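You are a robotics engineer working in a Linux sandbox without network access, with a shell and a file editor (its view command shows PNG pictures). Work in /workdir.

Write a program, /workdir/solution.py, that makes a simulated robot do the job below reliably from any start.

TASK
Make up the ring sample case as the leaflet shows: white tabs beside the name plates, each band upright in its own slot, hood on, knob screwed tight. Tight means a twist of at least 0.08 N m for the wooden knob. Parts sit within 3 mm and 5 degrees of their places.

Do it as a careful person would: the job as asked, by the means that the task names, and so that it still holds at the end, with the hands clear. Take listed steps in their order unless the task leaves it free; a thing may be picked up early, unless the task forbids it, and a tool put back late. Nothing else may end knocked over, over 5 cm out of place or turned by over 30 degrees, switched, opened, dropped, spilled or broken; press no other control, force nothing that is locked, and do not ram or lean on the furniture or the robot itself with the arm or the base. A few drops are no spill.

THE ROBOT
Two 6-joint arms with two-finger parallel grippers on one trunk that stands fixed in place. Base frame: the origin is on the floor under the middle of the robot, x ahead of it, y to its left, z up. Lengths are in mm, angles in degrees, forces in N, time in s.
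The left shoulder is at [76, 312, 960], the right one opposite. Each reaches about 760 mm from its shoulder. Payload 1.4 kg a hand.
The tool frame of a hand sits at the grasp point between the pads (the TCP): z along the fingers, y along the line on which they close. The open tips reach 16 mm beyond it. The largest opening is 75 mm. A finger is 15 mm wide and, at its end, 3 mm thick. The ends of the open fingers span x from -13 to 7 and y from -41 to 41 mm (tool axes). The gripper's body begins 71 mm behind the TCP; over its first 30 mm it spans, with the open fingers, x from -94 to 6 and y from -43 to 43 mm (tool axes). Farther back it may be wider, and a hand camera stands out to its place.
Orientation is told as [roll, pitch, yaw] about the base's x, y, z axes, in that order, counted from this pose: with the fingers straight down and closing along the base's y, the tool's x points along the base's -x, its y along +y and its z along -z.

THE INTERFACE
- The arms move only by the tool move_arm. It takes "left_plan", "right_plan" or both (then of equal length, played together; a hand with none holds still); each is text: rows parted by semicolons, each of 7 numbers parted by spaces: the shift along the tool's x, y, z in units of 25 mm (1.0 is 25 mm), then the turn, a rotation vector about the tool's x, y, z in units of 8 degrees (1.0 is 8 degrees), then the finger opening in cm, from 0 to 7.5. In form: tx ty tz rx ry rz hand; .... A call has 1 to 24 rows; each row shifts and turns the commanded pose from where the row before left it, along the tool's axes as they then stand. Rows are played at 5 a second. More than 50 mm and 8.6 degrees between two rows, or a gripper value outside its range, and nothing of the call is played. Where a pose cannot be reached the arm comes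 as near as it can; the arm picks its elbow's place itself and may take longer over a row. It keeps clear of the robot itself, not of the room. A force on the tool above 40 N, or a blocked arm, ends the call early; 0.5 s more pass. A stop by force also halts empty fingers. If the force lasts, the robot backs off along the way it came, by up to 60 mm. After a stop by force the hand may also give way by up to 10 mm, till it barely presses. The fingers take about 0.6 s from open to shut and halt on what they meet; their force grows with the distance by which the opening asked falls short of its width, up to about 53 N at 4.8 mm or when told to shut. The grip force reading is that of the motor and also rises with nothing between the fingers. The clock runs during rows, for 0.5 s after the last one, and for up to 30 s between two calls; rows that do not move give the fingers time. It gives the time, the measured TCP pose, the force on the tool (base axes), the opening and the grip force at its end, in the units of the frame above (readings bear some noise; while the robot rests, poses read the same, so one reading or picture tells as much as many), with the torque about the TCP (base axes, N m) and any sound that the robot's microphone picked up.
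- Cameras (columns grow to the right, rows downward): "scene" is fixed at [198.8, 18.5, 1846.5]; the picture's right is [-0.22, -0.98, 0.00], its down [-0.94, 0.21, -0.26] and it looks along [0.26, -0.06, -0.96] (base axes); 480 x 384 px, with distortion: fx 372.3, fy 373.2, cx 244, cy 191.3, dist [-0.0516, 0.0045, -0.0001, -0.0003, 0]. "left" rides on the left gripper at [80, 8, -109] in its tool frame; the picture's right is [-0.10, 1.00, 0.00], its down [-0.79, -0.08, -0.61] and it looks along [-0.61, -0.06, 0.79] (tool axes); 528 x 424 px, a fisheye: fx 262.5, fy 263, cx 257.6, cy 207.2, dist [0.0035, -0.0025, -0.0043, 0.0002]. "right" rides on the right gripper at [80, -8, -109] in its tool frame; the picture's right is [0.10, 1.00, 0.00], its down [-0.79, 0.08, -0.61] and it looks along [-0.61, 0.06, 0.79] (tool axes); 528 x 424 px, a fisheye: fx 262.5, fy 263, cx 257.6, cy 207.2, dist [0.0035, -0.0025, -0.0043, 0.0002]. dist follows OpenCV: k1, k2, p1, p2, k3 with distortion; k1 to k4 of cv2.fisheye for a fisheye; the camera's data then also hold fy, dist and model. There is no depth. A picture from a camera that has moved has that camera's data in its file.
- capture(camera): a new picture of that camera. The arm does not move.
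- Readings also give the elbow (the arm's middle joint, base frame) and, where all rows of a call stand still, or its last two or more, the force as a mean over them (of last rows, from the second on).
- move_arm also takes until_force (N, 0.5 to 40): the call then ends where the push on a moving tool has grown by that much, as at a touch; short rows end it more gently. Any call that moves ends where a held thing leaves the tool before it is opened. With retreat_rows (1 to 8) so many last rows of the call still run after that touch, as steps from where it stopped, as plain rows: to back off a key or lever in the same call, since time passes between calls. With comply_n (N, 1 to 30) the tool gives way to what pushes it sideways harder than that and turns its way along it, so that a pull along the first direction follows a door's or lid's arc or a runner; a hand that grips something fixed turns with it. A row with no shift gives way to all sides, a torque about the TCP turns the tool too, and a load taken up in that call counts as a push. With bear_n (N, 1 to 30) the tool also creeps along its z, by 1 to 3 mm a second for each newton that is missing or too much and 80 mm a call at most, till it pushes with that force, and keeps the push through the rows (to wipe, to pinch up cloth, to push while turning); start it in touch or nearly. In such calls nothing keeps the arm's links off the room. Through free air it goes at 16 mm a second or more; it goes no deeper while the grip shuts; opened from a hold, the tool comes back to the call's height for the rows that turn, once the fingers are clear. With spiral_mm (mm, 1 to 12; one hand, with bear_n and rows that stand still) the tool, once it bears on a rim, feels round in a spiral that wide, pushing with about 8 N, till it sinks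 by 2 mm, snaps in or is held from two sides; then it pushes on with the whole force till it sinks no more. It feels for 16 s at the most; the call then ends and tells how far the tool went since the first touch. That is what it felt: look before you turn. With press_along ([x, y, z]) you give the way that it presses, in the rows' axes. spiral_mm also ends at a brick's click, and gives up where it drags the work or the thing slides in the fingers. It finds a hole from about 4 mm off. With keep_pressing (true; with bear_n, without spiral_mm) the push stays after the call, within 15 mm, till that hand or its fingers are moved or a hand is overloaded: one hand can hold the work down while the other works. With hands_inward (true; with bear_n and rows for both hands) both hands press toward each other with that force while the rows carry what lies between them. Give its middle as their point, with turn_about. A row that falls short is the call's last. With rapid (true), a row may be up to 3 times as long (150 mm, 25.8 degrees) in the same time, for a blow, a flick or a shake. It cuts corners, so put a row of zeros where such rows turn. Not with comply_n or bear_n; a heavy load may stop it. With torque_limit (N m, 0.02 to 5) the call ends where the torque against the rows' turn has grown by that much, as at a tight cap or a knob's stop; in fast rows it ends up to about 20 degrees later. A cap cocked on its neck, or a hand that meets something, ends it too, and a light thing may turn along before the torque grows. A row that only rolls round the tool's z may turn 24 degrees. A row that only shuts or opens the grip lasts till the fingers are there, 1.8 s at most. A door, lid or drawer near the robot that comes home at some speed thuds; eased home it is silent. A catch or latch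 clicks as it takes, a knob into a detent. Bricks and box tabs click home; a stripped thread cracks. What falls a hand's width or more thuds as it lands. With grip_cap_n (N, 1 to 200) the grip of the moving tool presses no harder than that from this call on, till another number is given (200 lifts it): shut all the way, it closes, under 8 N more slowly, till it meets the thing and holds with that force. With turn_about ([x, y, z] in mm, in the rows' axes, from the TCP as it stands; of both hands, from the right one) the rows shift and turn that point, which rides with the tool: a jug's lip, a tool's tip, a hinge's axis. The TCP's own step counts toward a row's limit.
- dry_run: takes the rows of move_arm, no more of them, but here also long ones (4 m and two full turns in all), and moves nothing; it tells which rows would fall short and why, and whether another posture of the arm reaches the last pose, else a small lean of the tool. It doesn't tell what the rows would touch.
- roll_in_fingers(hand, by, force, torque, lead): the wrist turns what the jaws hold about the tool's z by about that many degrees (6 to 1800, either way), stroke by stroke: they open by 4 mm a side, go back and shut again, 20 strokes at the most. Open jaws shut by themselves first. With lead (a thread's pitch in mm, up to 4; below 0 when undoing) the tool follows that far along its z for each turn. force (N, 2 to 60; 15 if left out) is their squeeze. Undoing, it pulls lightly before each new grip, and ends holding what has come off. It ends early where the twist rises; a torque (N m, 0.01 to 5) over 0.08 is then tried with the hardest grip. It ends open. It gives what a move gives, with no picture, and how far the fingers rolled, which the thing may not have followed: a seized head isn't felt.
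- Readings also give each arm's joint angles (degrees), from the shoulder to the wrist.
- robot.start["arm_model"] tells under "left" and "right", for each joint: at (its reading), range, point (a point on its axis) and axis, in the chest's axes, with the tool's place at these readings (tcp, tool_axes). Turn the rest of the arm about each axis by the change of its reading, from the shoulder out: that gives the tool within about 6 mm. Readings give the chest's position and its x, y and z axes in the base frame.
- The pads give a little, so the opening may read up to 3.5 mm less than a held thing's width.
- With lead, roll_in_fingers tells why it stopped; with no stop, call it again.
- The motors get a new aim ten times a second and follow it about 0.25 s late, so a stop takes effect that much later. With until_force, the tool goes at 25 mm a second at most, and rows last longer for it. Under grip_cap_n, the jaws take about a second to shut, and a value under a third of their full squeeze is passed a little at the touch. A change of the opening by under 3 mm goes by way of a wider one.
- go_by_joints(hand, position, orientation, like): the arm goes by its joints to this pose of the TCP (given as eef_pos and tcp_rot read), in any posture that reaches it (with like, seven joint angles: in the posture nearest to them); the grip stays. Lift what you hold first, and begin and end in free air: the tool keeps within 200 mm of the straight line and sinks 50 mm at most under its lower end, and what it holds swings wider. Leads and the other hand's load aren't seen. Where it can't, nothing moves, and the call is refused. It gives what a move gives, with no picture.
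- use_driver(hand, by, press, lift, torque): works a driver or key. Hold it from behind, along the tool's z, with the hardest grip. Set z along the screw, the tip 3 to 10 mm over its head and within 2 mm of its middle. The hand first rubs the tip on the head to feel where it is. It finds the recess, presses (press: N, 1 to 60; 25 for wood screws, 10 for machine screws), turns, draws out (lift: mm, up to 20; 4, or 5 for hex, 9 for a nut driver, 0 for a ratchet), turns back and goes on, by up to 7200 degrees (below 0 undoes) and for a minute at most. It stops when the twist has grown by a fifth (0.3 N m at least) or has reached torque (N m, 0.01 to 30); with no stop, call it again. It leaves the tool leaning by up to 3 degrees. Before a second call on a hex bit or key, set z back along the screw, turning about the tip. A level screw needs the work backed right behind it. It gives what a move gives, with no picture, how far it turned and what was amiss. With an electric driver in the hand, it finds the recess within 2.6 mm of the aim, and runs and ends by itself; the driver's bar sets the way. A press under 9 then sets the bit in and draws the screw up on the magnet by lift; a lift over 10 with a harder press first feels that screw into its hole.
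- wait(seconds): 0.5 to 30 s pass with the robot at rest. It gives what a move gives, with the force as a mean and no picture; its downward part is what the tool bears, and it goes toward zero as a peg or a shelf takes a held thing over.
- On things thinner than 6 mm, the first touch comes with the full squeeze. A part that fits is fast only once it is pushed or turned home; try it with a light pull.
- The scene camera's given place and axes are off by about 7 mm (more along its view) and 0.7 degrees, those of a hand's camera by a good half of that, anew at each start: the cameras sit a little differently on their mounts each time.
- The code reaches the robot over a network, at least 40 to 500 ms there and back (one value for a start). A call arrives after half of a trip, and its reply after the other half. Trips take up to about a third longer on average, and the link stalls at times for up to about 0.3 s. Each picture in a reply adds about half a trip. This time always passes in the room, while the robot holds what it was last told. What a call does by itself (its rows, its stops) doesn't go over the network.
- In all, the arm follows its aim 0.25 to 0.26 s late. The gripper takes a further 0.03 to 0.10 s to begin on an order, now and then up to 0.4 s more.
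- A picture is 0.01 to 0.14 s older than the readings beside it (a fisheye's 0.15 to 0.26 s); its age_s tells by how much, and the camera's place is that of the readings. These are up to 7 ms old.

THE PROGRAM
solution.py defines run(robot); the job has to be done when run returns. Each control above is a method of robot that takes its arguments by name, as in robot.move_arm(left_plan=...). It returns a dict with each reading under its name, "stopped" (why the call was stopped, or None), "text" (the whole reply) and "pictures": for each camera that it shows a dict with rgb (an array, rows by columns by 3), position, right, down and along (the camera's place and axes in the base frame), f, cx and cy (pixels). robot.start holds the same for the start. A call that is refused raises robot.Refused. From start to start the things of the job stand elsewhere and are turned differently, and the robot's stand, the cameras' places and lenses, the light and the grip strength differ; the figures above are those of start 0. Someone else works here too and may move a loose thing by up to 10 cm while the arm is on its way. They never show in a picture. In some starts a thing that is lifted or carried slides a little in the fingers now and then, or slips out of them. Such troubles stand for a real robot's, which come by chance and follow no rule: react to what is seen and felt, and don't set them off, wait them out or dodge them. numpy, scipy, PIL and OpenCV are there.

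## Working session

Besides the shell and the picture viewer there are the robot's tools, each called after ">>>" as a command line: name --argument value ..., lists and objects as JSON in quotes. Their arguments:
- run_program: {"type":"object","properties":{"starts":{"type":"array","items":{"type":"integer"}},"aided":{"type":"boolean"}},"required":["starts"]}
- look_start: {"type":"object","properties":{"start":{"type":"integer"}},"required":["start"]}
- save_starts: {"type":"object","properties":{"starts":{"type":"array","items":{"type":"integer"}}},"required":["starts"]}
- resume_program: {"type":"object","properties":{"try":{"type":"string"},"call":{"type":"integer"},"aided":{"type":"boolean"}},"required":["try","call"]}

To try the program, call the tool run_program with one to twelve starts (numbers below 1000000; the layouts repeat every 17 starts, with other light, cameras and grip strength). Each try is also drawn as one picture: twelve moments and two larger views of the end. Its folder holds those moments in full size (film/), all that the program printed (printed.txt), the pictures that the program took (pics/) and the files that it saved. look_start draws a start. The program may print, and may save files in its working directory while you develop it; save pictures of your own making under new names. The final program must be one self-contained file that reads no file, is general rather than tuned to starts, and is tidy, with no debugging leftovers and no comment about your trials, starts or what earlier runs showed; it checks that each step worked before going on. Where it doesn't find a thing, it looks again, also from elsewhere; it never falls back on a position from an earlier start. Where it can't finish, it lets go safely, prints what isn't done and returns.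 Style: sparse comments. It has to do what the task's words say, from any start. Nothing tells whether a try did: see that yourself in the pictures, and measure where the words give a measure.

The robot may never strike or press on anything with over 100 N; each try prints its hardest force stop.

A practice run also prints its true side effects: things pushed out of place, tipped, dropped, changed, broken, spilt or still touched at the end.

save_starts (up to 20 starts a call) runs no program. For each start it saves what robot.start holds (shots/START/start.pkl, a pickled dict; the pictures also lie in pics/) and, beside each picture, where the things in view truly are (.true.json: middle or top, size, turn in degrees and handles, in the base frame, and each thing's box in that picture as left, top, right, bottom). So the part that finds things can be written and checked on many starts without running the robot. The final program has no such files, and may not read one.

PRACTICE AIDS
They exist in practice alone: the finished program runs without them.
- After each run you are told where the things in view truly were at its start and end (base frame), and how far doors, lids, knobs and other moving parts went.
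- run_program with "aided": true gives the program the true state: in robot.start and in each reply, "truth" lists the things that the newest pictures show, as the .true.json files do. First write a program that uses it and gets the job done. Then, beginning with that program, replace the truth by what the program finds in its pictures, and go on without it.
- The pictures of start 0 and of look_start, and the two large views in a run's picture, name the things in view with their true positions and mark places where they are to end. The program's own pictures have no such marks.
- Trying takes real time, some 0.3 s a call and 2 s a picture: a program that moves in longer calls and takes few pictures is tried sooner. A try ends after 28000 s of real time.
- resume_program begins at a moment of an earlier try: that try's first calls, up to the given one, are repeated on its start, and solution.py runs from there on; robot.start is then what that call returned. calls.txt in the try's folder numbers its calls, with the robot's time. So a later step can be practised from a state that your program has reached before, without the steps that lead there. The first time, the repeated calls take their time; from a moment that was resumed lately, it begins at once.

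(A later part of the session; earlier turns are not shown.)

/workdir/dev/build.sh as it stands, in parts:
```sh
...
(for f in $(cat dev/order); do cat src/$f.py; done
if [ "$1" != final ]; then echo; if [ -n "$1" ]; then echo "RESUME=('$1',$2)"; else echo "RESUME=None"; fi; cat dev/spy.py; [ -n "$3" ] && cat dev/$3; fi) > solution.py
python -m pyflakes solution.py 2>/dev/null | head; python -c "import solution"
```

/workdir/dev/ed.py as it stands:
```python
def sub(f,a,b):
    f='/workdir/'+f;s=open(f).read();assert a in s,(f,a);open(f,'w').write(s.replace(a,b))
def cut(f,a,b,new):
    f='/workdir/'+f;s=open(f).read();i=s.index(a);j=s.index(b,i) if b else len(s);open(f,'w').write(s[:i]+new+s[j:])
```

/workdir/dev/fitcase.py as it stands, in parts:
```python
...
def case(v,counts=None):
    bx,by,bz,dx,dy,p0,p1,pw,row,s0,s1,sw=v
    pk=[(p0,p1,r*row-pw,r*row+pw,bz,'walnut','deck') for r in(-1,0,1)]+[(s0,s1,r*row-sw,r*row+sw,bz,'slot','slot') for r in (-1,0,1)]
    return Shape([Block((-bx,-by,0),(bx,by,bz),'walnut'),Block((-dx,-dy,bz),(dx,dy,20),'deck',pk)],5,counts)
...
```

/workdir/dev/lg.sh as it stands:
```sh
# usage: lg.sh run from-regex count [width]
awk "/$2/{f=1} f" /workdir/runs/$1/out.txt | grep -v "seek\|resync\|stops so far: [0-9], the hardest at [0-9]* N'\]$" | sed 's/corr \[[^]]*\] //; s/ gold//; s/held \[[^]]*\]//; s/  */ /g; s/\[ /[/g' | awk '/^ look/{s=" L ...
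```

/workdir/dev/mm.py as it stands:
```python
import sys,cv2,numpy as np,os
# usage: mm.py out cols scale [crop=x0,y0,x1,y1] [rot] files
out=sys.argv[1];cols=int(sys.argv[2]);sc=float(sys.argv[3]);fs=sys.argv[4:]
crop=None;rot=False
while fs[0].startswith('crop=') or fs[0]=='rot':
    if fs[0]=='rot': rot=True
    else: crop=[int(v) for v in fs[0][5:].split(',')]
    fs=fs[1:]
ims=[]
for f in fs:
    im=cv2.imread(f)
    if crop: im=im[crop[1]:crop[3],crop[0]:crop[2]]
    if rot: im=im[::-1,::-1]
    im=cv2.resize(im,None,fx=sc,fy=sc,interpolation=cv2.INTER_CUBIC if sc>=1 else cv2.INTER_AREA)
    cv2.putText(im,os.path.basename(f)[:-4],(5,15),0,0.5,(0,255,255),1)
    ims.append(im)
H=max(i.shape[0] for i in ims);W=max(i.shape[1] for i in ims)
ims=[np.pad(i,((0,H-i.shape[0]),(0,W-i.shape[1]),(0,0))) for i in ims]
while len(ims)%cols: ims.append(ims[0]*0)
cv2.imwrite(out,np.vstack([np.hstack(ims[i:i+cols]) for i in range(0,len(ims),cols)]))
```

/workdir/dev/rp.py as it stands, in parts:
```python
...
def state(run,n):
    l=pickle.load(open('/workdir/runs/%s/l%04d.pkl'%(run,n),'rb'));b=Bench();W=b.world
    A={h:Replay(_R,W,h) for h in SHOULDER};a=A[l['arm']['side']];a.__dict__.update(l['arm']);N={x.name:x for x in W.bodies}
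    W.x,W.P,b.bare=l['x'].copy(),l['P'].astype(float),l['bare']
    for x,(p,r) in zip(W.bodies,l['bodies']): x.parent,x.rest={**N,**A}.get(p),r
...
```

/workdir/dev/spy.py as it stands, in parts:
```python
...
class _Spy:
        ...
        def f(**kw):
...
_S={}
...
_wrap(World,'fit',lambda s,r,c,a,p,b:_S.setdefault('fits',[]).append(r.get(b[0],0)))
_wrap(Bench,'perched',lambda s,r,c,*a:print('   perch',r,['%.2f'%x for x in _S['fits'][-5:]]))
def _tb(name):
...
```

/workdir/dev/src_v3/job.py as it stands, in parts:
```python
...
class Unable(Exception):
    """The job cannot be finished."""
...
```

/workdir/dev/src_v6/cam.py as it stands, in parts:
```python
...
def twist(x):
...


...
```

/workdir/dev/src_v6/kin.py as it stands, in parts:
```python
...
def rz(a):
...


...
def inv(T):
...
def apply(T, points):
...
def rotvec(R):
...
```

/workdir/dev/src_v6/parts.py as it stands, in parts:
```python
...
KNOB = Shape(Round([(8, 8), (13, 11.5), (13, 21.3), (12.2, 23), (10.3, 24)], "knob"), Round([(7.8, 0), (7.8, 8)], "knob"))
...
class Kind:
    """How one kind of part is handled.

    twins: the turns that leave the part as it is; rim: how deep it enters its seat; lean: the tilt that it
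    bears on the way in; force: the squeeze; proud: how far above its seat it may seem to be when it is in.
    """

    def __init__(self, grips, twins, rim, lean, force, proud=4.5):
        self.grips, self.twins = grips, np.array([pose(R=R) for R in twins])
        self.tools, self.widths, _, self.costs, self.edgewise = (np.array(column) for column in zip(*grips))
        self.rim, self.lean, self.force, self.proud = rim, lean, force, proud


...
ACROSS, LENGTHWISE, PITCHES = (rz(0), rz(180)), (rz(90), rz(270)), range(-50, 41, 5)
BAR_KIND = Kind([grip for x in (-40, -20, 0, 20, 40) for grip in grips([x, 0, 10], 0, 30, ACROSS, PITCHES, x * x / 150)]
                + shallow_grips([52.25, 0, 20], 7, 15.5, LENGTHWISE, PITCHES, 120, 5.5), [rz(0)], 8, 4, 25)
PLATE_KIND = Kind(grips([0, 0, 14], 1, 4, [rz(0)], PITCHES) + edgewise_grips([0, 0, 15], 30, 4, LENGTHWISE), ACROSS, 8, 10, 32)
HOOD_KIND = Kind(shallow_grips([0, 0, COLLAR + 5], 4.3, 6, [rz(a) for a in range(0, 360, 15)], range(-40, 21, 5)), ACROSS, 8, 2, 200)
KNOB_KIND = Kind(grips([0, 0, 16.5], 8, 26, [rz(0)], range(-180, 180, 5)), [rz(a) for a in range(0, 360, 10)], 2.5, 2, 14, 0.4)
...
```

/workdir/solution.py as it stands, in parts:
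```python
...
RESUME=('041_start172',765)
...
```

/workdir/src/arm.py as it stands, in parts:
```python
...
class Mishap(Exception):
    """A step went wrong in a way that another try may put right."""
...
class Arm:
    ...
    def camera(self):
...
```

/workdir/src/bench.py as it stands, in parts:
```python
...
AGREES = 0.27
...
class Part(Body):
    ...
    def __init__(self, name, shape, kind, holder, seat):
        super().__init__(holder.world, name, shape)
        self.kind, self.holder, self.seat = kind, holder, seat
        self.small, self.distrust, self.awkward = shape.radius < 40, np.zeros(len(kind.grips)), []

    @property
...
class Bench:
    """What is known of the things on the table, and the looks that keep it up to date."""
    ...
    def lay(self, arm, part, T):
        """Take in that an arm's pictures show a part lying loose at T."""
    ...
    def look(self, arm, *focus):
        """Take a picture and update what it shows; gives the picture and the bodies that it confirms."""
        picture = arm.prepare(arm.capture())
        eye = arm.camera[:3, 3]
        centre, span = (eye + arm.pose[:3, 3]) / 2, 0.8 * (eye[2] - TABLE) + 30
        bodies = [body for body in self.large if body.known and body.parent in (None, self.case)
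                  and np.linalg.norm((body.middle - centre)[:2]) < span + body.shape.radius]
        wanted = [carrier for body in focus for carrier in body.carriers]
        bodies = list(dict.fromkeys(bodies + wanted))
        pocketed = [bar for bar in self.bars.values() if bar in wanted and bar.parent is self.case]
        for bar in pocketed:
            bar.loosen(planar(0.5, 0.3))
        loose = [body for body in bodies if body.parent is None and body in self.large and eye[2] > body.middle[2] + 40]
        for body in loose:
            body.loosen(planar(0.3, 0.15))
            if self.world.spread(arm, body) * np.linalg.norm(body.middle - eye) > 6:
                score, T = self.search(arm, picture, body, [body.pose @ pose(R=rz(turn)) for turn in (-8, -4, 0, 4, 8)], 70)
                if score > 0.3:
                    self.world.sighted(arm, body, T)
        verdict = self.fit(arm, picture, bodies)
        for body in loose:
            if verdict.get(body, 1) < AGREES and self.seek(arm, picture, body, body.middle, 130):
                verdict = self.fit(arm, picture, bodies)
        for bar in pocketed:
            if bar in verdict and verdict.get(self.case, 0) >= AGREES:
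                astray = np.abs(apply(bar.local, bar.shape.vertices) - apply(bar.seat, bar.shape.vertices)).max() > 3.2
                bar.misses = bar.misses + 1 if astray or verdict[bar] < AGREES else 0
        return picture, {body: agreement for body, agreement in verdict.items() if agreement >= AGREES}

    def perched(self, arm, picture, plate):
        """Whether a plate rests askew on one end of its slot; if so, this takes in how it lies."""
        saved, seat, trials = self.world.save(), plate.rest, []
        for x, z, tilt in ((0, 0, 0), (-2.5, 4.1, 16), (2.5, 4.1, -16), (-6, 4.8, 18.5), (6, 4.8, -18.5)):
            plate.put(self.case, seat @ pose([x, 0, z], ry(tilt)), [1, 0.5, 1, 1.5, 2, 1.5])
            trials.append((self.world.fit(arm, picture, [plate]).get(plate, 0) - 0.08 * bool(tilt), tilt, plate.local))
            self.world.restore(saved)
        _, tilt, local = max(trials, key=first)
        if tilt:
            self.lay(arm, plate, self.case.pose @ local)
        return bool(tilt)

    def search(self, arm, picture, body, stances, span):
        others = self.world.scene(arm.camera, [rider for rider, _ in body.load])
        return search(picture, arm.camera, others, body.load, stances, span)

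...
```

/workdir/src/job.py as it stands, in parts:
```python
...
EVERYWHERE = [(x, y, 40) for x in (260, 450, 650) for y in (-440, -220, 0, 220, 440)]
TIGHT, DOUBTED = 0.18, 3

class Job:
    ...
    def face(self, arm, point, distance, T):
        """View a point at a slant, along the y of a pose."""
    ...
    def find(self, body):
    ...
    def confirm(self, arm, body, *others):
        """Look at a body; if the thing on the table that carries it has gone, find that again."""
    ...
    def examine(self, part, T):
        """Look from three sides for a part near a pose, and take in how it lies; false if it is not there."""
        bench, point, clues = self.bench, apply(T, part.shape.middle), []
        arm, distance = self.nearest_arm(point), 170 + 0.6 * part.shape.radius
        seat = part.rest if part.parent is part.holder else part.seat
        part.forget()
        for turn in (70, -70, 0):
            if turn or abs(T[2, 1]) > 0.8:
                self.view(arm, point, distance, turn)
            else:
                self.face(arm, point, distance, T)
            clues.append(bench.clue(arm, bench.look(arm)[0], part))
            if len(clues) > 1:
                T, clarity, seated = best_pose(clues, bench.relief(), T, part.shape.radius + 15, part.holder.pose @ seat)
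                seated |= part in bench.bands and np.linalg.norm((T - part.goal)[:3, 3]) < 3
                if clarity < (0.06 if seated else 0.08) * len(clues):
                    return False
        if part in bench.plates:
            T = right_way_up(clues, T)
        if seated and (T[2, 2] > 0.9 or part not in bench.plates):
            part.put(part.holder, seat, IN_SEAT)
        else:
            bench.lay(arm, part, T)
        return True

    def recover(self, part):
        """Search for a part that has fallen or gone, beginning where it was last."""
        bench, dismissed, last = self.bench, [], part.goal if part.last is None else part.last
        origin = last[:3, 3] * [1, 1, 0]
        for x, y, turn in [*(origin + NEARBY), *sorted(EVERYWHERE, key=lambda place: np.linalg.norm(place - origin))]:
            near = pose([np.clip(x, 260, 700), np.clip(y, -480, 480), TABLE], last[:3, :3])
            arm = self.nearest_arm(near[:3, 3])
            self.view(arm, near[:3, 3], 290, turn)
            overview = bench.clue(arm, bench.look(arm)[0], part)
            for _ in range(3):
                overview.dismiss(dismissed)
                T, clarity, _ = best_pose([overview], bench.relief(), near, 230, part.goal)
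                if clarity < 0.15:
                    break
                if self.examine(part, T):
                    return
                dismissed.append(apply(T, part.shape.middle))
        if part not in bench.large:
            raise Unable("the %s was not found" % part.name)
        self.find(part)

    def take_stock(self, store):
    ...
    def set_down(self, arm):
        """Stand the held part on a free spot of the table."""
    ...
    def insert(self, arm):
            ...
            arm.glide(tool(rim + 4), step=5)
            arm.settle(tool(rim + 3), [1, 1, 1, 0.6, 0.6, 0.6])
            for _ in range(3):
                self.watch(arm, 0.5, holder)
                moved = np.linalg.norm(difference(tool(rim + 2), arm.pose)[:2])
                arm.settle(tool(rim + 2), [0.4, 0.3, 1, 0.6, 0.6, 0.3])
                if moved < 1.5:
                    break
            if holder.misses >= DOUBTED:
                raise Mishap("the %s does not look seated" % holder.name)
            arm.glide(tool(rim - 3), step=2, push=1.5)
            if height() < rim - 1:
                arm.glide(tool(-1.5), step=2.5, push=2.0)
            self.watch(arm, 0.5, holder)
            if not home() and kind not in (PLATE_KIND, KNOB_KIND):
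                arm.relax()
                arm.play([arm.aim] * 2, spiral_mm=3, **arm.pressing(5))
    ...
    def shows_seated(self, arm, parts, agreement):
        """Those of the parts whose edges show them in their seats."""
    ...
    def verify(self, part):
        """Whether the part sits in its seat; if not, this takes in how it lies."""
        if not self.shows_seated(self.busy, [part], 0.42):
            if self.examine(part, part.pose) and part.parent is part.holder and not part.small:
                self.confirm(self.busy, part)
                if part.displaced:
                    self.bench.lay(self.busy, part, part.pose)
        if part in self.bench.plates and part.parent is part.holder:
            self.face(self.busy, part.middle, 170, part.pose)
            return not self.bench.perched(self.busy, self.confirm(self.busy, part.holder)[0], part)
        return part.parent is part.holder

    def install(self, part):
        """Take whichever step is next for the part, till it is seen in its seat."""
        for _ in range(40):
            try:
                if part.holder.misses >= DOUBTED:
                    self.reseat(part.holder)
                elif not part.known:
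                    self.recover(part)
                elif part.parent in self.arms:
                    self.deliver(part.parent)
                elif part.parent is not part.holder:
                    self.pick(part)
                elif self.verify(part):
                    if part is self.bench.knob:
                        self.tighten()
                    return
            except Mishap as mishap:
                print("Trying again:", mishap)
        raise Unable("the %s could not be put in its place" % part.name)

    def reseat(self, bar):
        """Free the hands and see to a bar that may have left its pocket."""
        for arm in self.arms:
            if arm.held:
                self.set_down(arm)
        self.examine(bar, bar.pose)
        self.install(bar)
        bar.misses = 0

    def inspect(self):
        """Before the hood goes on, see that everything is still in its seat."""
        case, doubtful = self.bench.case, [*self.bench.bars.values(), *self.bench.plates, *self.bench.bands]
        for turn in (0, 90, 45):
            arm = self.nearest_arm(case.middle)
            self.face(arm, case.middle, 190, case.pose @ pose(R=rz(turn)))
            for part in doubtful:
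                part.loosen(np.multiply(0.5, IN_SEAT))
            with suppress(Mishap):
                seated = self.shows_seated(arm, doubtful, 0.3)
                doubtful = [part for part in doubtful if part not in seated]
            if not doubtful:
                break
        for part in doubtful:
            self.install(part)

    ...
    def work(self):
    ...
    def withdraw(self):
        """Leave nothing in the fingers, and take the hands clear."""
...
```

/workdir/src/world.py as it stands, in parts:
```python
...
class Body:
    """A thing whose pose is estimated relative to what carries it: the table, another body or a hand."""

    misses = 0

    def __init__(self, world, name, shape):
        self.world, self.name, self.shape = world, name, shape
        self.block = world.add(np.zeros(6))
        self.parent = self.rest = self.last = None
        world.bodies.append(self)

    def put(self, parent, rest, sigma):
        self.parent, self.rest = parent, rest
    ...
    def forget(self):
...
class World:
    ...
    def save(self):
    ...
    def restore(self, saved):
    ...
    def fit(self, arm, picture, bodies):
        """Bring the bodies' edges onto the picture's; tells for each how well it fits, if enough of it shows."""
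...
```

>>> resume_program --try "041_start172" --call 765 --aided true

```text
start 172: the program ran to its end; ended at 3155 s after 733 calls; force stops 0; side effects: sc white0 is still touched; picture: runs/042_start172/film.png
truly, at the start (base frame, mm): wooden case base middle [279.0, 8.0, 750.0], turned 178.0 degrees; blue velvet bar middle [244.0, 193.0, 750.0], turned -86.0 degrees; rose gold name plate middle [450.0, -237.0, 760.0], turned -74.0 degrees; narrow rose gold band middle [406.0, 245.0, 756.0], turned -96.0 degrees; medium rose gold band middle [496.0, 294.0, 756.0], turned -96.0 degrees; wide rose gold band middle [442.0, 183.0, 756.0], turned -96.0 degrees; red velvet bar middle [299.0, 351.0, 750.0], turned -77.0 degrees; yellow gold name plate middle [424.0, -145.0, 760.0], turned -74.0 degrees; medium yellow gold band middle [448.0, 241.0, 756.0], turned -96.0 degrees; wide yellow gold band middle [412.0, 303.0, 756.0], turned -96.0 degrees; green velvet bar middle [323.0, 176.0, 750.0], turned -89.0 degrees; white gold name plate middle [437.0, -191.0, 760.0], turned -74.0 degrees; narrow white gold band middle [454.0, 299.0, 756.0], turned -96.0 degrees; medium white gold band middle [400.0, 188.0, 756.0], turned -96.0 degrees; wide white gold band middle [490.0, 236.0, 756.0], turned -96.0 degrees; clear hood middle [264.0, -227.0, 768.0], turned -82.0 degrees
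truly, at the end (base frame, mm): wooden case base middle [281.0, 10.0, 750.0], turned 178.0 degrees; blue velvet bar middle [265.0, 58.0, 762.0], turned 177.0 degrees; rose gold name plate middle [348.0, 54.0, 766.0], turned -3.0 degrees; narrow rose gold band middle [305.0, 57.0, 774.0], turned -93.0 degrees; medium rose gold band middle [265.0, 59.0, 774.0], turned -93.0 degrees; wide rose gold band middle [225.0, 60.0, 774.0], turned -93.0 degrees; red velvet bar middle [262.0, 11.0, 762.0], turned 177.0 degrees; yellow gold name plate middle [345.0, 7.0, 766.0], turned -3.0 degrees; narrow yellow gold band middle [301.0, 8.0, 774.0], turned -93.0 degrees; medium yellow gold band middle [262.0, 10.0, 774.0], turned -93.0 degrees; wide yellow gold band middle [222.0, 13.0, 774.0], turned -93.0 degrees; green velvet bar middle [259.0, -33.0, 766.0], turned 179.0 degrees; white gold name plate middle [344.0, -40.0, 766.0], turned -2.0 degrees; narrow white gold band middle [303.0, -36.0, 787.0], turned -91.0 degrees; medium white gold band middle [260.0, -38.0, 776.0], turned -91.0 degrees; wide white gold band middle [220.0, -37.0, 776.0], turned -91.0 degrees
```

```bash
cd /workdir/dev; grep -n "=====\|Trying\|Stopped\|-- recover" ../runs/042_start172/out.txt | cut -c1-110 | head -40;  K=gbar sh lg.sh 042_start172 '===== narrow white gold band' 42 260
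```

```text
1:===== narrow white gold band call 765 t 1504 cpu 2
25:  -- recover narrow white gold band call 809 t 1603 cpu 14
40:Trying again: the fingers felt 0.3 mm instead of the narrow white gold band
41:  -- recover narrow white gold band call 839 t 1671 cpu 30
56:Trying again: the fingers felt 0.3 mm instead of the narrow white gold band
57:  -- recover narrow white gold band call 869 t 1734 cpu 46
71:  -- recover narrow white gold band call 898 t 1814 cpu 72
86:Trying again: the fingers felt 0.3 mm instead of the narrow white gold band
87:  -- recover narrow white gold band call 929 t 1875 cpu 86
102:Trying again: the fingers felt 0.3 mm instead of the narrow white gold band
103:  -- recover narrow white gold band call 957 t 1932 cpu 98
119:  -- recover narrow white gold band call 988 t 2007 cpu 122
134:Trying again: the fingers felt 0.3 mm instead of the narrow white gold band
135:  -- recover narrow white gold band call 1018 t 2070 cpu 138
151:Trying again: the fingers felt 0.3 mm instead of the narrow white gold band
152:  -- recover narrow white gold band call 1054 t 2140 cpu 153
166:  -- recover narrow white gold band call 1082 t 2218 cpu 181
188:  -- recover narrow white gold band call 1128 t 2338 cpu 225
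202:Trying again: the fingers felt 0.3 mm instead of the narrow white gold band
203:  -- recover narrow white gold band call 1157 t 2396 cpu 236
217:Trying again: the fingers felt 0.3 mm instead of the narrow white gold band
218:  -- recover narrow white gold band call 1184 t 2452 cpu 249
250:  -- recover narrow white gold band call 1239 t 2587 cpu 294
286:Trying again: the fingers felt 0.6 mm instead of the narrow white gold band
287:  -- recover narrow white gold band call 1307 t 2746 cpu 341
313:Trying again: the fingers felt 1.2 mm instead of the narrow white gold band
314:  -- recover narrow white gold band call 1355 t 2856 cpu 373
365:===== green bar call 1452 t 3061 cpu 427
392:Trying again: the green bar does not look seated
===== narrow white band call 765 t 1504 cpu 2
 plan left w 3.0 direct at [458.8 291.8 756. ] rpy [0. -0. -97.2] lean -21.5 room 3.5 cpu 0
 L771l nwband:0.44 L774l nwband:0.52 grip 2.7 14.7 q [-6.9 40.6 98.8 41.7 -0.5 -94.1]
 L781l gbar:0.25 knob:0.77 nwband:0.43 gap 2.7 rel [0.2 -5.5 28.1 -0.7 0.3 -0.6]
 L785l gbar:0.29 knob:0.77 nwband:0.55 gap 2.7 rel [0.7 0.4 12. 0.1 0.3 0.1]
 enc0 [-0.1 -0. 12.4 -0. 0.5 0. ]
 enc1 [1.6 -0.4 7.3 -0. -0.3 -0. ]
 enc1 [2.3 -0.8 4.2 -0. -0.4 -0. ]
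 L791l gbar:0.21 knob:0.76 nwband:0.28 gap 2.7 rel [1.7 -0.2 4.8 0.1 -0.4 -0.1]
 # 793 move_arm ['the left tool went since the first touch: [0.0, 0.2, -0.9]']
 L795l gbar:0.23 knob:0.77 gap 2.7 rel [3.6 0.7 4. 2.5 0.8 -0.6]
 L799l gbar:0.32 knob:0.76 nwband:0.20 rel [0. 0. 0. 0. 0. 0.]
 L802l gbar:0.18 knob:0.92 L806l gbar:0.33 pose 2 [296. -46.3 778.5] up [0.1 0.1 -1. ] clarity 0.26 
 L809l gbar:0.07 pose 3 [300.1 -43.5 782.7] up [0.1 0.2 1. ] clarity 0.19 
 -- recover narrow white band call 809 t 1603 cpu 14
 L812l gbar:0.24 knob:0.95 pose 1 [185.7 20.7 762.3] up [0. 0. -1.] clarity 0.39 
 L815l gbar:0.46 # 816 move_arm ["left hand out of reach, approached as far as the arm can: row 24 (row 24: the arm would meet the robot's body; short by 25.0 mm and 1.0 degrees)"]
 # 819 move_arm ["left hand out of reach, approached as far as the arm can: row 7 (row 7: the arm would meet the robot's body; short by 27.0 mm and 1.0 degrees)"]
 L822l gbar:0.12 pose 2 [185.3 18.1 761.8] up [-0.4 -0.1 -0.9] clarity 0.28 
 L826l gbar:0.32 pose 3 [185.5 21.2 762.2] up [-0.4 0.1 -0.9] clarity 0.35 
 # 827 dry_run ['every row is in reach']
 plan left w 21 DETOUR at [185.5 21.2 762.2] rpy [1.3 1.5 -1.5] lean -24.4 room 0.2 cpu 5
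 L830l L833l grip 0.0 0.1 q [-58. 29.8 116.8 36.3 -0.9 53.1]
Trying again: the fingers felt 0.3 mm instead of the narrow white band
 -- recover narrow white band call 839 t 1671 cpu 30
 L842l gbar:0.22 knob:0.92 pose 1 [184.5 22.2 762.3] up [0.6 -0.2 0.8] clarity 0.44 
 L845l gbar:0.49 # 846 move_arm ["left hand out of reach, approached as far as the arm can: row 24 (row 24: the arm would meet the robot's body; short by 24.0 mm and 1.0 degrees)"]
 # 849 move_arm ["left hand out of reach, approached as far as the arm can: row 7 (row 7: the arm would meet the robot's body; short by 29.0 mm and 0.0 degrees)"]
 L852l gbar:0.12 pose 2 [185.2 18.5 761.8] up [0.8 -0.1 0.5] clarity 0.31 
 L856l gbar:0.36 pose 3 [185.3 20.7 762.4] up [-0.4 0.1 -0.9] clarity 0.36 
 # 857 dry_run ['every row is in reach']
 plan left w 21 DETOUR at [185.3 20.7 762.4] rpy [-16.9 10.3 -5.8] lean -31.5 room -1.5 cpu 6
 L860l L863l grip 0.0 0.1 q [-49.2 26.9 126.4 23. -19.7 42. ]
Trying again: the fingers felt 0.3 mm instead of the narrow white band
 -- recover narrow white band call 869 t 1734 cpu 46
 L872l gbar:0.23 knob:0.92 pose 1 [184.6 19.9 762.3] up [0.6 -0.2 0.8] clarity 0.45 
 L875l gbar:0.52 # 876 move_arm ["left hand out of reach, approached as far as the arm can: row 24 (row 24: the arm would meet the robot's body; short by 25.0 mm and 1.0 degrees)"]
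 # 879 move_arm ["left hand out of reach, approached as far as the arm can: row 6 (row 6: the arm would meet the robot's body; short by 3.0 mm and 0.0 degrees)"]
 L882l gbar:0.11 pose 2 [185.4 20. 761.9] up [0.6 -0.1 -0.8] clarity 0.30 
 L885l gbar:0.34 pose 3 [185.3 22. 762.2] up [-0.8 0.1 -0.6] clarity 0.36 
 # 886 dry_run ['every row is in reach']
 plan left w 21 DETOUR at [185.3 22. 762.2] rpy [10.4 10.3 -0.2] lean -16.1 room -1.1 cpu 6
```

```bash
cd /workdir/dev; K=gbar sh lg.sh 042_start172 '===== green bar' 60 260; cat ../runs/042_start172/printed.txt; tail -3 ../runs/042_start172/calls.txt; ls -l --time-style=full-iso ../runs/042_start172/{o0771.jpg,out.txt,moves.pkl}; R=../runs/042_start172; python mm.py a.png 3 0.55 $R/o0799.jpg $R/o0809.jpg $R/o0812.jpg $R/o0815.jpg $R/o0826.jpg $R/o0830.jpg
```

```text
===== green bar call 1452 t 3061 cpu 427
 L1453l gbar:0.16 rel [0. 0. 0. 0. 0. 0.]
 L1456l knob:0.87 L1460l pose 2 [259. -41.3 762.8] up [0. -0. 1.] clarity 0.68 SEAT
 L1463l pose 3 [259. -41.5 761.3] up [0. -0. 1.] clarity 0.60 SEAT
 L1464l gbar:0.16 rel [0. 0. 0. 0. 0. 0.]
 L1465l gbar:0.13 nwband:0.28 rel [0.1 0.8 0.5 0.5 0. 1.6]
 L1468l gbar:0.33 knob:0.94 L1472l gbar:0.11 pose 2 [296.4 -46.5 783.4] up [0. 0. -1.] clarity 0.32 
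 L1475l gbar:0.16 pose 3 [299.2 -46. 776.5] up [0. 0. 1.] clarity 0.26 
 plan left w 3.0 direct at [299.2 -46. 776.5] rpy [0. 0. -89.5] lean -14.4 room 4.9 cpu 0
 L1478l gbar:0.10 knob:0.74 nwband:0.30 rel [3. -2.1 2.2 0.5 -1.4 2.5]
 L1481l gbar:0.08 knob:0.73 nwband:0.22 rel [3.1 -2.1 2.2 0.5 -1.4 2.5]
 grip 2.7 14.0 q [-57.7 50.8 74.4 55.8 -0.6 -35.6]
 L1488l gbar:0.12 knob:0.73 nwband:0.49 gap 2.7 L1492l gbar:0.26 knob:0.70 nwband:0.55 gap 2.7 rel [-1.5 0.7 13.1 0.5 0.2 0.1]
 settle True 4 [-0.6 -1.1 -1.6 -0.2 0.5 -0.1] -> [0.2 0.3 -0.6 0.1 0.1 0. ]
Trying again: the green bar does not look seated
Traceback (most recent call last):
 File "solution.py", line 2335, in g
 try: f(s)
 ~^^^
 File "solution.py", line 2223, in work
 self.install(self.todo[0])
 ~~~~~~~~~~~~^^^^^^^^^^^^^^
 File "solution.py", line 2279, in g
 r=f(s,*a,**k)
 File "solution.py", line 2120, in install
 raise Unable("the %s could not be put in its place" % part.name)
<run_path>.Unable: the narrow white band could not be put in its place

Traceback (most recent call last):
 File "solution.py", line 2348, in run
 job.work();job.withdraw()
 ~~~~~~~~^^
 File "solution.py", line 2335, in g
 try: f(s)
 ~^^^
 File "solution.py", line 2223, in work
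 self.install(self.todo[0])
 ~~~~~~~~~~~~^^^^^^^^^^^^^^
 File "solution.py", line 2279, in g
 r=f(s,*a,**k)
 File "solution.py", line 2120, in install
 raise Unable("the %s could not be put in its place" % part.name)
<run_path>.Unable: the narrow white band could not be put in its place

END 1496 cpu 448
1494 3152.4 s move_arm
1495 3153.6 s move_arm
1496 3154.9 s move_arm
-rw-r--r-- 1 agent agent 315530 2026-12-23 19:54:56.690590820 +0000 ../runs/042_start172/moves.pkl
-rw-r--r-- 1 agent agent  85060 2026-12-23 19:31:28.363192748 +0000 ../runs/042_start172/o0771.jpg
-rw-r--r-- 1 agent agent  34060 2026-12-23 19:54:56.690590820 +0000 ../runs/042_start172/out.txt
```

View /workdir/dev/a.png

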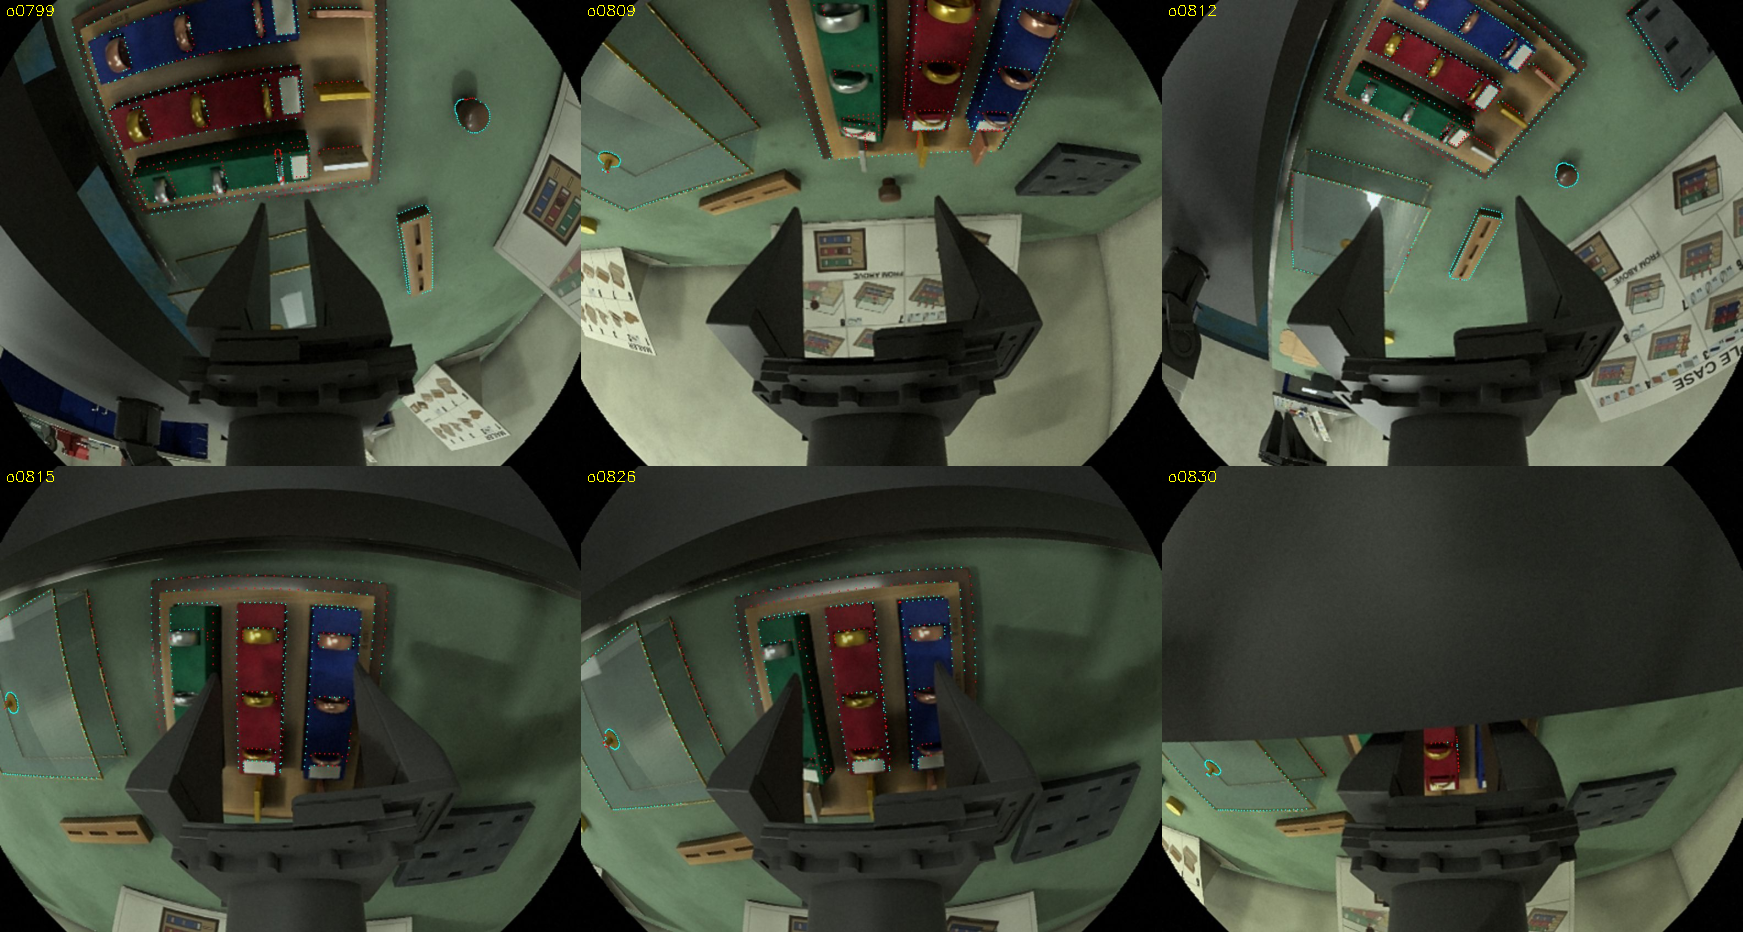

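```bash
cd /workdir/dev; python - <<'E'
from ed import *
cut('src/bench.py','    def perched(','    def search(','''    def perched(self, arm, picture, part):
        """Whether a part rests askew on the rim of its seat; if so, this takes in how it lies."""
        saved, seat, trials = self.world.save(), part.rest, []
        for k, perch in enumerate([np.eye(4), *part.kind.perches]):
            part.put(self.case, seat @ perch, [1, 0.5 if part.small else 1, 1, 1.5, 2, 1.5])
            trials.append((self.world.fit(arm, picture, [part]).get(part, 0) - 0.08 * bool(k), k, part.local))
            self.world.restore(saved)
        _, k, local = max(trials, key=first)
        if k:
            self.lay(arm, part, self.case.pose @ local)
        return bool(k)

''')
sub('src/parts.py','''how far above its seat it may seem to be when it is in.
    """

    def __init__(self, grips, twins, rim, lean, force, proud=4.5):
''','''how far above its seat it may seem to be when it is in;
    perches: shifts and turns from the seat with which it can come to rest on the seat's rim.
    """

    def __init__(self, grips, twins, rim, lean, force, proud=4.5, perches=()):
''')
sub('src/parts.py','''rim, lean, force, proud

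''','''rim, lean, force, proud
        self.perches = [twist(np.multiply(perch, [side, side, 1, side, side, side])) for perch in perches for side in (1, -1)]

''')
sub('src/parts.py','''120, 5.5), [rz(0)], 8, 4, 25)''','''120, 5.5), [rz(0)], 8, 4, 25,
                perches=[(0, 2.5, 4.1, 16, 0, 0), (0, 6, 4.8, 18.5, 0, 0), (3.5, 0, 4, 0, -3.9, 0), (0, 0, 8, 0, 0, 3)])''')
sub('src/parts.py','''LENGTHWISE), ACROSS, 8, 10, 32)''','''LENGTHWISE), ACROSS, 8, 10, 32,
                  perches=[(2.5, 0, 4.1, 0, -16, 0), (6, 0, 4.8, 0, -18.5, 0)])''')
sub('src/bench.py','''                bar.misses = bar.misses + 1 if astray or verdict[bar] < AGREES else 0
''','''                bar.doubt = max(bar.doubt + (0.2 if astray else 0.42 - verdict[bar]), 0)
''')
sub('src/world.py','    misses = 0\n','    doubt = 0.0\n')
sub('src/job.py','.misses >= DOUBTED','.doubt > DOUBTED')
sub('src/job.py','bar.misses = 0','bar.doubt = 0.0')
sub('src/job.py','TIGHT, DOUBTED = 0.18, 3','TIGHT, DOUBTED = 0.18, 0.45')
E
sed -i 's/\.misses/.doubt/g; s/ m%d / m%.2f /' w32.py
cat > w33.py <<'E'
from rp import *
for run,ns,nm in [('042_start172',[781,799,802,806,809,812,815,1453,1464,1468,1472,1475],'green bar'),('041_start172',[579,582,586,718,728,765],'green bar'),('042_start172',[799,802,806,809,812,815],'red bar'),('040_start165',[558],'blue bar'),('041_start174',[855],'green bar')]:
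  for n in ns:
    b,a=state(run,n);bar=b.N[nm]
    if bar.parent is not b.case: continue
    p,_=b.look(a,b.case);F=[];f=b.world.fit
    def g(*x): r=f(*x);F.append(r.get(bar,0));return r
    b.world.fit=g;r=b.perched(a,p,bar)
    D=inv(bar.goal)@bar.pose
    print(run[:3],n,nm[0],r,(np.array(F)*100).astype(int),np.append(D[:3,3],rotvec(D[:3,:3])),'eye',apply(inv(bar.goal),a.camera[:3,3]).astype(int))
E
export OMP_NUM_THREADS=1; python w33.py & (python w32.py 041_start174 0 900; python w32.py 041_start177 0 900;python w32.py 041_start179 0 900); wait; grep -c "felt 0\." ../runs/0{28,30,31,32,33,34,40,41}_*/out.txt | grep -v ":[01]$"
```

```text
042 781 g True [20 10 40 16 47 19 26 27 21] [ -0.5  -6.4   4.8 -19.   -0.3  -0.3] eye [-44 -88 183]
042 799 g True [13 28 37  9 46 14 16 28 15] [ -0.8  -6.3   4.6 -19.4  -0.2  -0.4] eye [-44 -97 185]
042 802 g True [22 28 41 17 39 21 35 33 33] [ -1.1  -5.9   5.2 -17.    0.7  -0.2] eye [ 37  15 197]
042 806 g True [27 35 47 17 52 26 25 22 26] [ -0.9  -6.3   4.5 -19.1  -0.2  -0.3] eye [-88 -64 198]
042 809 g True [18 14 48 11 49 16 22 19 14] [ -0.5  -6.    5.6 -18.    0.5  -0.2] eye [104  -6 145]
042 812 g True [23 20 35 12 50 23 34 21 33] [ -1.   -6.5   5.8 -18.3   0.2   0.1] eye [  28 -100  270]
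042 815 g True [24 50 43 37 52 19 25 22 24] [ -0.4  -6.3   4.7 -18.8  -0.3  -0.1] eye [ 54 -68 201]
042 1453 g True [11  5 34  8 41 14 17 15 16] [ -0.5  -6.6   5.1 -18.5  -0.2  -0.5] eye [  -8 -169  154]
042 1464 g True [12  4 33  8 39 13 15 16 16] [ -0.6  -6.6   5.2 -18.8  -0.3  -0.5] eye [  -7 -168  153]
042 1468 g False [35 25 39 21 40 24 34 33 33] [-2.4 -1.4  1.2 -1.4 -0.1  1.4] eye [ 34  18 198]
042 1472 g True [22 28 46 13 53 24 20 23 23] [ -0.   -6.8   4.3 -19.6  -0.7   1.1] eye [-88 -63 198]
042 1475 g True [16 13 46  5 49 16 19 18 20] [ -0.5  -6.5   5.  -19.6   0.4   1.6] eye [100 -35 144]
041 579 g False [55 27 53 20 28 51 61 55 47] [-1.1 -0.8  0.8  0.1  0.3  0. ] eye [ -6 -87 192]
041 582 g False [58 48 40 30 32 49 57 45 48] [-1.1 -0.8  0.8  0.1  0.3  0. ] eye [ 77  10 198]
041 586 g False [59 51 44 28 36 53 54 41 45] [-1.1 -0.9  0.8  0.1  0.3  0. ] eye [-54 -59 199]
041 718 g True [27 21 69 14 68 34 30 26 34] [ -0.7  -4.4   5.8 -18.2   0.5  -4.2] eye [ -9  73 173]
041 728 g True [32 14 64 13 63 32 28 28 30] [ -0.6  -5.6   5.8 -15.8   0.1  -3.4] eye [ -8  76 156]
041 765 g True [34 27 55 22 54 21 32 36 26] [ -0.5  -5.8   5.5 -16.9  -0.2  -0.1] eye [ -3  71 185]
042 799 r False [65 39 51 36 22 65 65 59 61] [ 0.2 -0.4  0.8 -0.1  0.3 -0. ] eye [-44 -49 185]
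042 802 r False [53 46 31 23 27 53 53 52 55] [ 0.2 -0.4  0.8 -0.1  0.3  0. ] eye [ 37  63 197]
042 806 r False [57 52 46 38 35 48 53 45 49] [ 0.2 -0.4  0.8 -0.1  0.3 -0. ] eye [-88 -16 198]
042 809 r False [25 17 16 16 10 23 18 19 21] [ 0.2 -0.4  0.8 -0.1  0.3 -0. ] eye [104  40 145]
042 812 r False [62 46 52 34 28 54 62 52 46] [ 0.2 -0.4  0.8 -0.1  0.3 -0. ] eye [ 28 -53 270]
042 815 r False [57 47 38 32 31 54 27 41 39] [ 0.2 -0.4  0.8 -0.1  0.3  0. ] eye [ 54 -21 201]
040 558 b False [29 21 16 23 13 27 28 26 20] [-0.5  0.1  0.3 -0.2  0.6 -0.2] eye [178  88 144]
041 855 g False [44 30 31 25 25 32 22 39 40] [-0.9 -0.8  0.8  0.2  0.4  0.1] eye [ 66  17 191]

 041_start174 67 agree pct [17.8 32.2 59.5 65.5] misses 0.3400553135554123 astray 2.0

 041_start177 49 agree pct [26.  37.1 49.6 56.5] misses 0.1595431570574028 astray 1.8

 041_start179 56 agree pct [22.4 26.7 50.4 59.3] misses 0.44235469142150174 astray 1.7
../runs/028_start90/out.txt:2
../runs/028_start91/out.txt:2
../runs/028_start93/out.txt:2
../runs/028_start96/out.txt:7
../runs/028_start97/out.txt:2
../runs/030_start101/out.txt:3
../runs/030_start103/out.txt:3
../runs/030_start104/out.txt:2
../runs/030_start105/out.txt:2
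../runs/030_start106/out.txt:2
../runs/030_start107/out.txt:2
../runs/030_start109/out.txt:2
../runs/030_start111/out.txt:2
../runs/031_start110/out.txt:2
../runs/031_start112/out.txt:2
../runs/031_start114/out.txt:2
../runs/031_start116/out.txt:5
../runs/031_start117/out.txt:2
../runs/031_start119/out.txt:2
../runs/031_start136/out.txt:3
../runs/034_start153/out.txt:2
../runs/034_start154/out.txt:2
../runs/034_start155/out.txt:3
../runs/034_start156/out.txt:2
../runs/034_start157/out.txt:2
../runs/034_start158/out.txt:2
../runs/034_start159/out.txt:2
../runs/034_start160/out.txt:2
../runs/034_start161/out.txt:2
../runs/034_start162/out.txt:2
../runs/034_start163/out.txt:2
../runs/034_start164/out.txt:2
../runs/040_start165/out.txt:3
../runs/040_start166/out.txt:3
../runs/040_start167/out.txt:3
../runs/040_start168/out.txt:3
../runs/040_start169/out.txt:3
../runs/040_start171/out.txt:2
../runs/041_start170/out.txt:2
../runs/041_start172/out.txt:4
../runs/041_start173/out.txt:4
../runs/041_start174/out.txt:2
../runs/041_start175/out.txt:2
../runs/041_start176/out.txt:2
../runs/041_start177/out.txt:5
../runs/041_start178/out.txt:2
../runs/041_start179/out.txt:2
../runs/041_start180/out.txt:3
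../runs/041_start181/out.txt:2
../runs/041_start186/out.txt:5
```

```bash
cd /workdir/dev; python - <<'E'
from ed import *
sub('src/bench.py','''        _, k, local = max(trials, key=first)
        if k:
            self.lay(arm, part, self.case.pose @ local)
        return bool(k)
''','''        _, k, local = max(trials, key=first)
        askew = k > 0 and (local - seat)[2, 3] > 2.5
        if askew:
            self.lay(arm, part, self.case.pose @ local)
        return askew
''')
sub('src/bench.py','''        self.small, self.distrust, self.awkward = shape.radius < 40, np.zeros(len(kind.grips)), []
''','''        self.small, self.distrust, self.awkward, self.missed = shape.radius < 40, np.zeros(len(kind.grips)), [], []
''')
sub('src/job.py','0.18, 0.45','0.18, 0.5')
cut('src/job.py','    def reseat(','    def inspect(','''    def reseat(self, bar):
        """See to a bar that may have left its pocket."""
        arm = self.busy
        self.face(arm, bar.middle, 190, bar.pose)
        if not self.shows_seated(arm, [bar], 0.42):
            if arm.held:
                self.set_down(arm)
            self.install(bar)
        bar.doubt = 0.0

''')
cut('src/job.py','        if not self.shows_seated(self.busy, [part], 0.42):','            self.face(self.busy, part.middle, 170','''        clear = self.shows_seated(self.busy, [part], 0.42)
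        if not clear and self.examine(part, part.pose) and part.parent is part.holder and not part.small:
            self.confirm(self.busy, part)
            if part.displaced:
                self.bench.lay(self.busy, part, part.pose)
        if part.kind.perches and part.parent is part.holder and (part.small or not clear):
''')
sub('src/job.py','''beginning where it was last."""
        bench, dismissed, last = self.bench, [], part.goal if part.last is None else part.last
''','''beginning where it was last."""
        glints = [spot for spot in part.missed if np.sum(np.linalg.norm(part.missed - spot, axis=1) < 6) > 2]
        bench, dismissed, last = self.bench, list(glints), part.goal if part.last is None else part.last
''')
sub('src/job.py','''        if part not in bench.large:
            raise Unable("the %s was not found" % part.name)
        self.find(part)
''','''        part.missed.clear()
        if part in bench.large:
            self.find(part)
        elif not glints:
            raise Unable("the %s was not found" % part.name)
''')
sub('src/job.py','''            else:
                part.forget()
            raise Mishap("the fingers felt''','''            else:
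                part.missed.append(part.middle)
                part.forget()
            raise Mishap("the fingers felt''')
sub('src/job.py','for _ in range(40):','for _ in range(60):')
sub('dev/spy.py','''                job.work();job.withdraw()''','''                for p in job.bench.world.bodies:
                    if isinstance(p,Part):
                        p.__dict__.setdefault('missed',[]);p.kind.perches=BAR_KIND.perches if 'bar' in p.name else PLATE_KIND.perches if 'plate' in p.name else []
                        if 'plate' in p.name: p.kind=PLATE_KIND
                        if 'knob' in p.name: p.kind=KNOB_KIND;p.shape=KNOB
                job.work();job.withdraw()''')
sub('dev/spy.py',"_S['fits'][-5:]","_S['fits'][-1-len(a[2].kind.perches):]")
E
cat > x_stop.py <<'E'
_in=Job.install
def _install(s,p):
    if p is s.bench.hood: raise Unable('test over')
    return _in(s,p)
Job.install=_install
_lk=Bench.look
def _lim(s,*a):
    if _S['r'].n>RESUME[1]+330: raise Unable('test too long')
    return _lk(s,*a)
Bench.look=_lim
E
sed -n '/def verify/,/def install/p' ../src/job.py; sh build.sh 041_start172 765 x_stop.py
```

```text
    def verify(self, part):
        """Whether the part sits in its seat; if not, this takes in how it lies."""
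        clear = self.shows_seated(self.busy, [part], 0.42)
        if not clear and self.examine(part, part.pose) and part.parent is part.holder and not part.small:
            self.confirm(self.busy, part)
            if part.displaced:
                self.bench.lay(self.busy, part, part.pose)
        if part.kind.perches and part.parent is part.holder and (part.small or not clear):
            self.face(self.busy, part.middle, 170, part.pose)
            return not self.bench.perched(self.busy, self.confirm(self.busy, part.holder)[0], part)
        return part.parent is part.holder

    def install(self, part):
```

>>> resume_program --try "041_start172" --call 765 --aided true

```text
start 172: the program ran to its end; ended at 1799 s after 149 calls; force stops 0; side effects: none; picture: runs/043_start172/film.png
truly, at the start (base frame, mm): wooden case base middle [279.0, 8.0, 750.0], turned 178.0 degrees; blue velvet bar middle [244.0, 193.0, 750.0], turned -86.0 degrees; rose gold name plate middle [450.0, -237.0, 760.0], turned -74.0 degrees; narrow rose gold band middle [406.0, 245.0, 756.0], turned -96.0 degrees; medium rose gold band middle [496.0, 294.0, 756.0], turned -96.0 degrees; wide rose gold band middle [442.0, 183.0, 756.0], turned -96.0 degrees; red velvet bar middle [299.0, 351.0, 750.0], turned -77.0 degrees; yellow gold name plate middle [424.0, -145.0, 760.0], turned -74.0 degrees; medium yellow gold band middle [448.0, 241.0, 756.0], turned -96.0 degrees; wide yellow gold band middle [412.0, 303.0, 756.0], turned -96.0 degrees; green velvet bar middle [323.0, 176.0, 750.0], turned -89.0 degrees; white gold name plate middle [437.0, -191.0, 760.0], turned -74.0 degrees; narrow white gold band middle [454.0, 299.0, 756.0], turned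 -96.0 degrees; medium white gold band middle [400.0, 188.0, 756.0], turned -96.0 degrees; wide white gold band middle [490.0, 236.0, 756.0], turned -96.0 degrees; clear hood middle [264.0, -227.0, 768.0], turned -82.0 degrees
truly, at the end (base frame, mm): wooden case base middle [279.0, 9.0, 750.0], turned 178.0 degrees; blue velvet bar middle [263.0, 57.0, 762.0], turned 178.0 degrees; rose gold name plate middle [347.0, 54.0, 766.0], turned -3.0 degrees; narrow rose gold band middle [303.0, 56.0, 773.0], turned -92.0 degrees; medium rose gold band middle [263.0, 57.0, 773.0], turned -92.0 degrees; wide rose gold band middle [223.0, 58.0, 773.0], turned -92.0 degrees; red velvet bar middle [260.0, 10.0, 762.0], turned 178.0 degrees; yellow gold name plate middle [344.0, 7.0, 766.0], turned -2.0 degrees; narrow yellow gold band middle [299.0, 8.0, 773.0], turned -92.0 degrees; medium yellow gold band middle [260.0, 11.0, 773.0], turned -92.0 degrees; wide yellow gold band middle [220.0, 12.0, 774.0], turned -92.0 degrees; green velvet bar middle [260.0, -38.0, 762.0], turned 178.0 degrees; white gold name plate middle [343.0, -40.0, 766.0], turned -2.0 degrees; narrow white gold band middle [300.0, -39.0, 774.0], turned -92.0 degrees; medium white gold band middle [259.0, -38.0, 774.0], turned -92.0 degrees; wide white gold band middle [220.0, -35.0, 774.0], turned -92.0 degrees
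```

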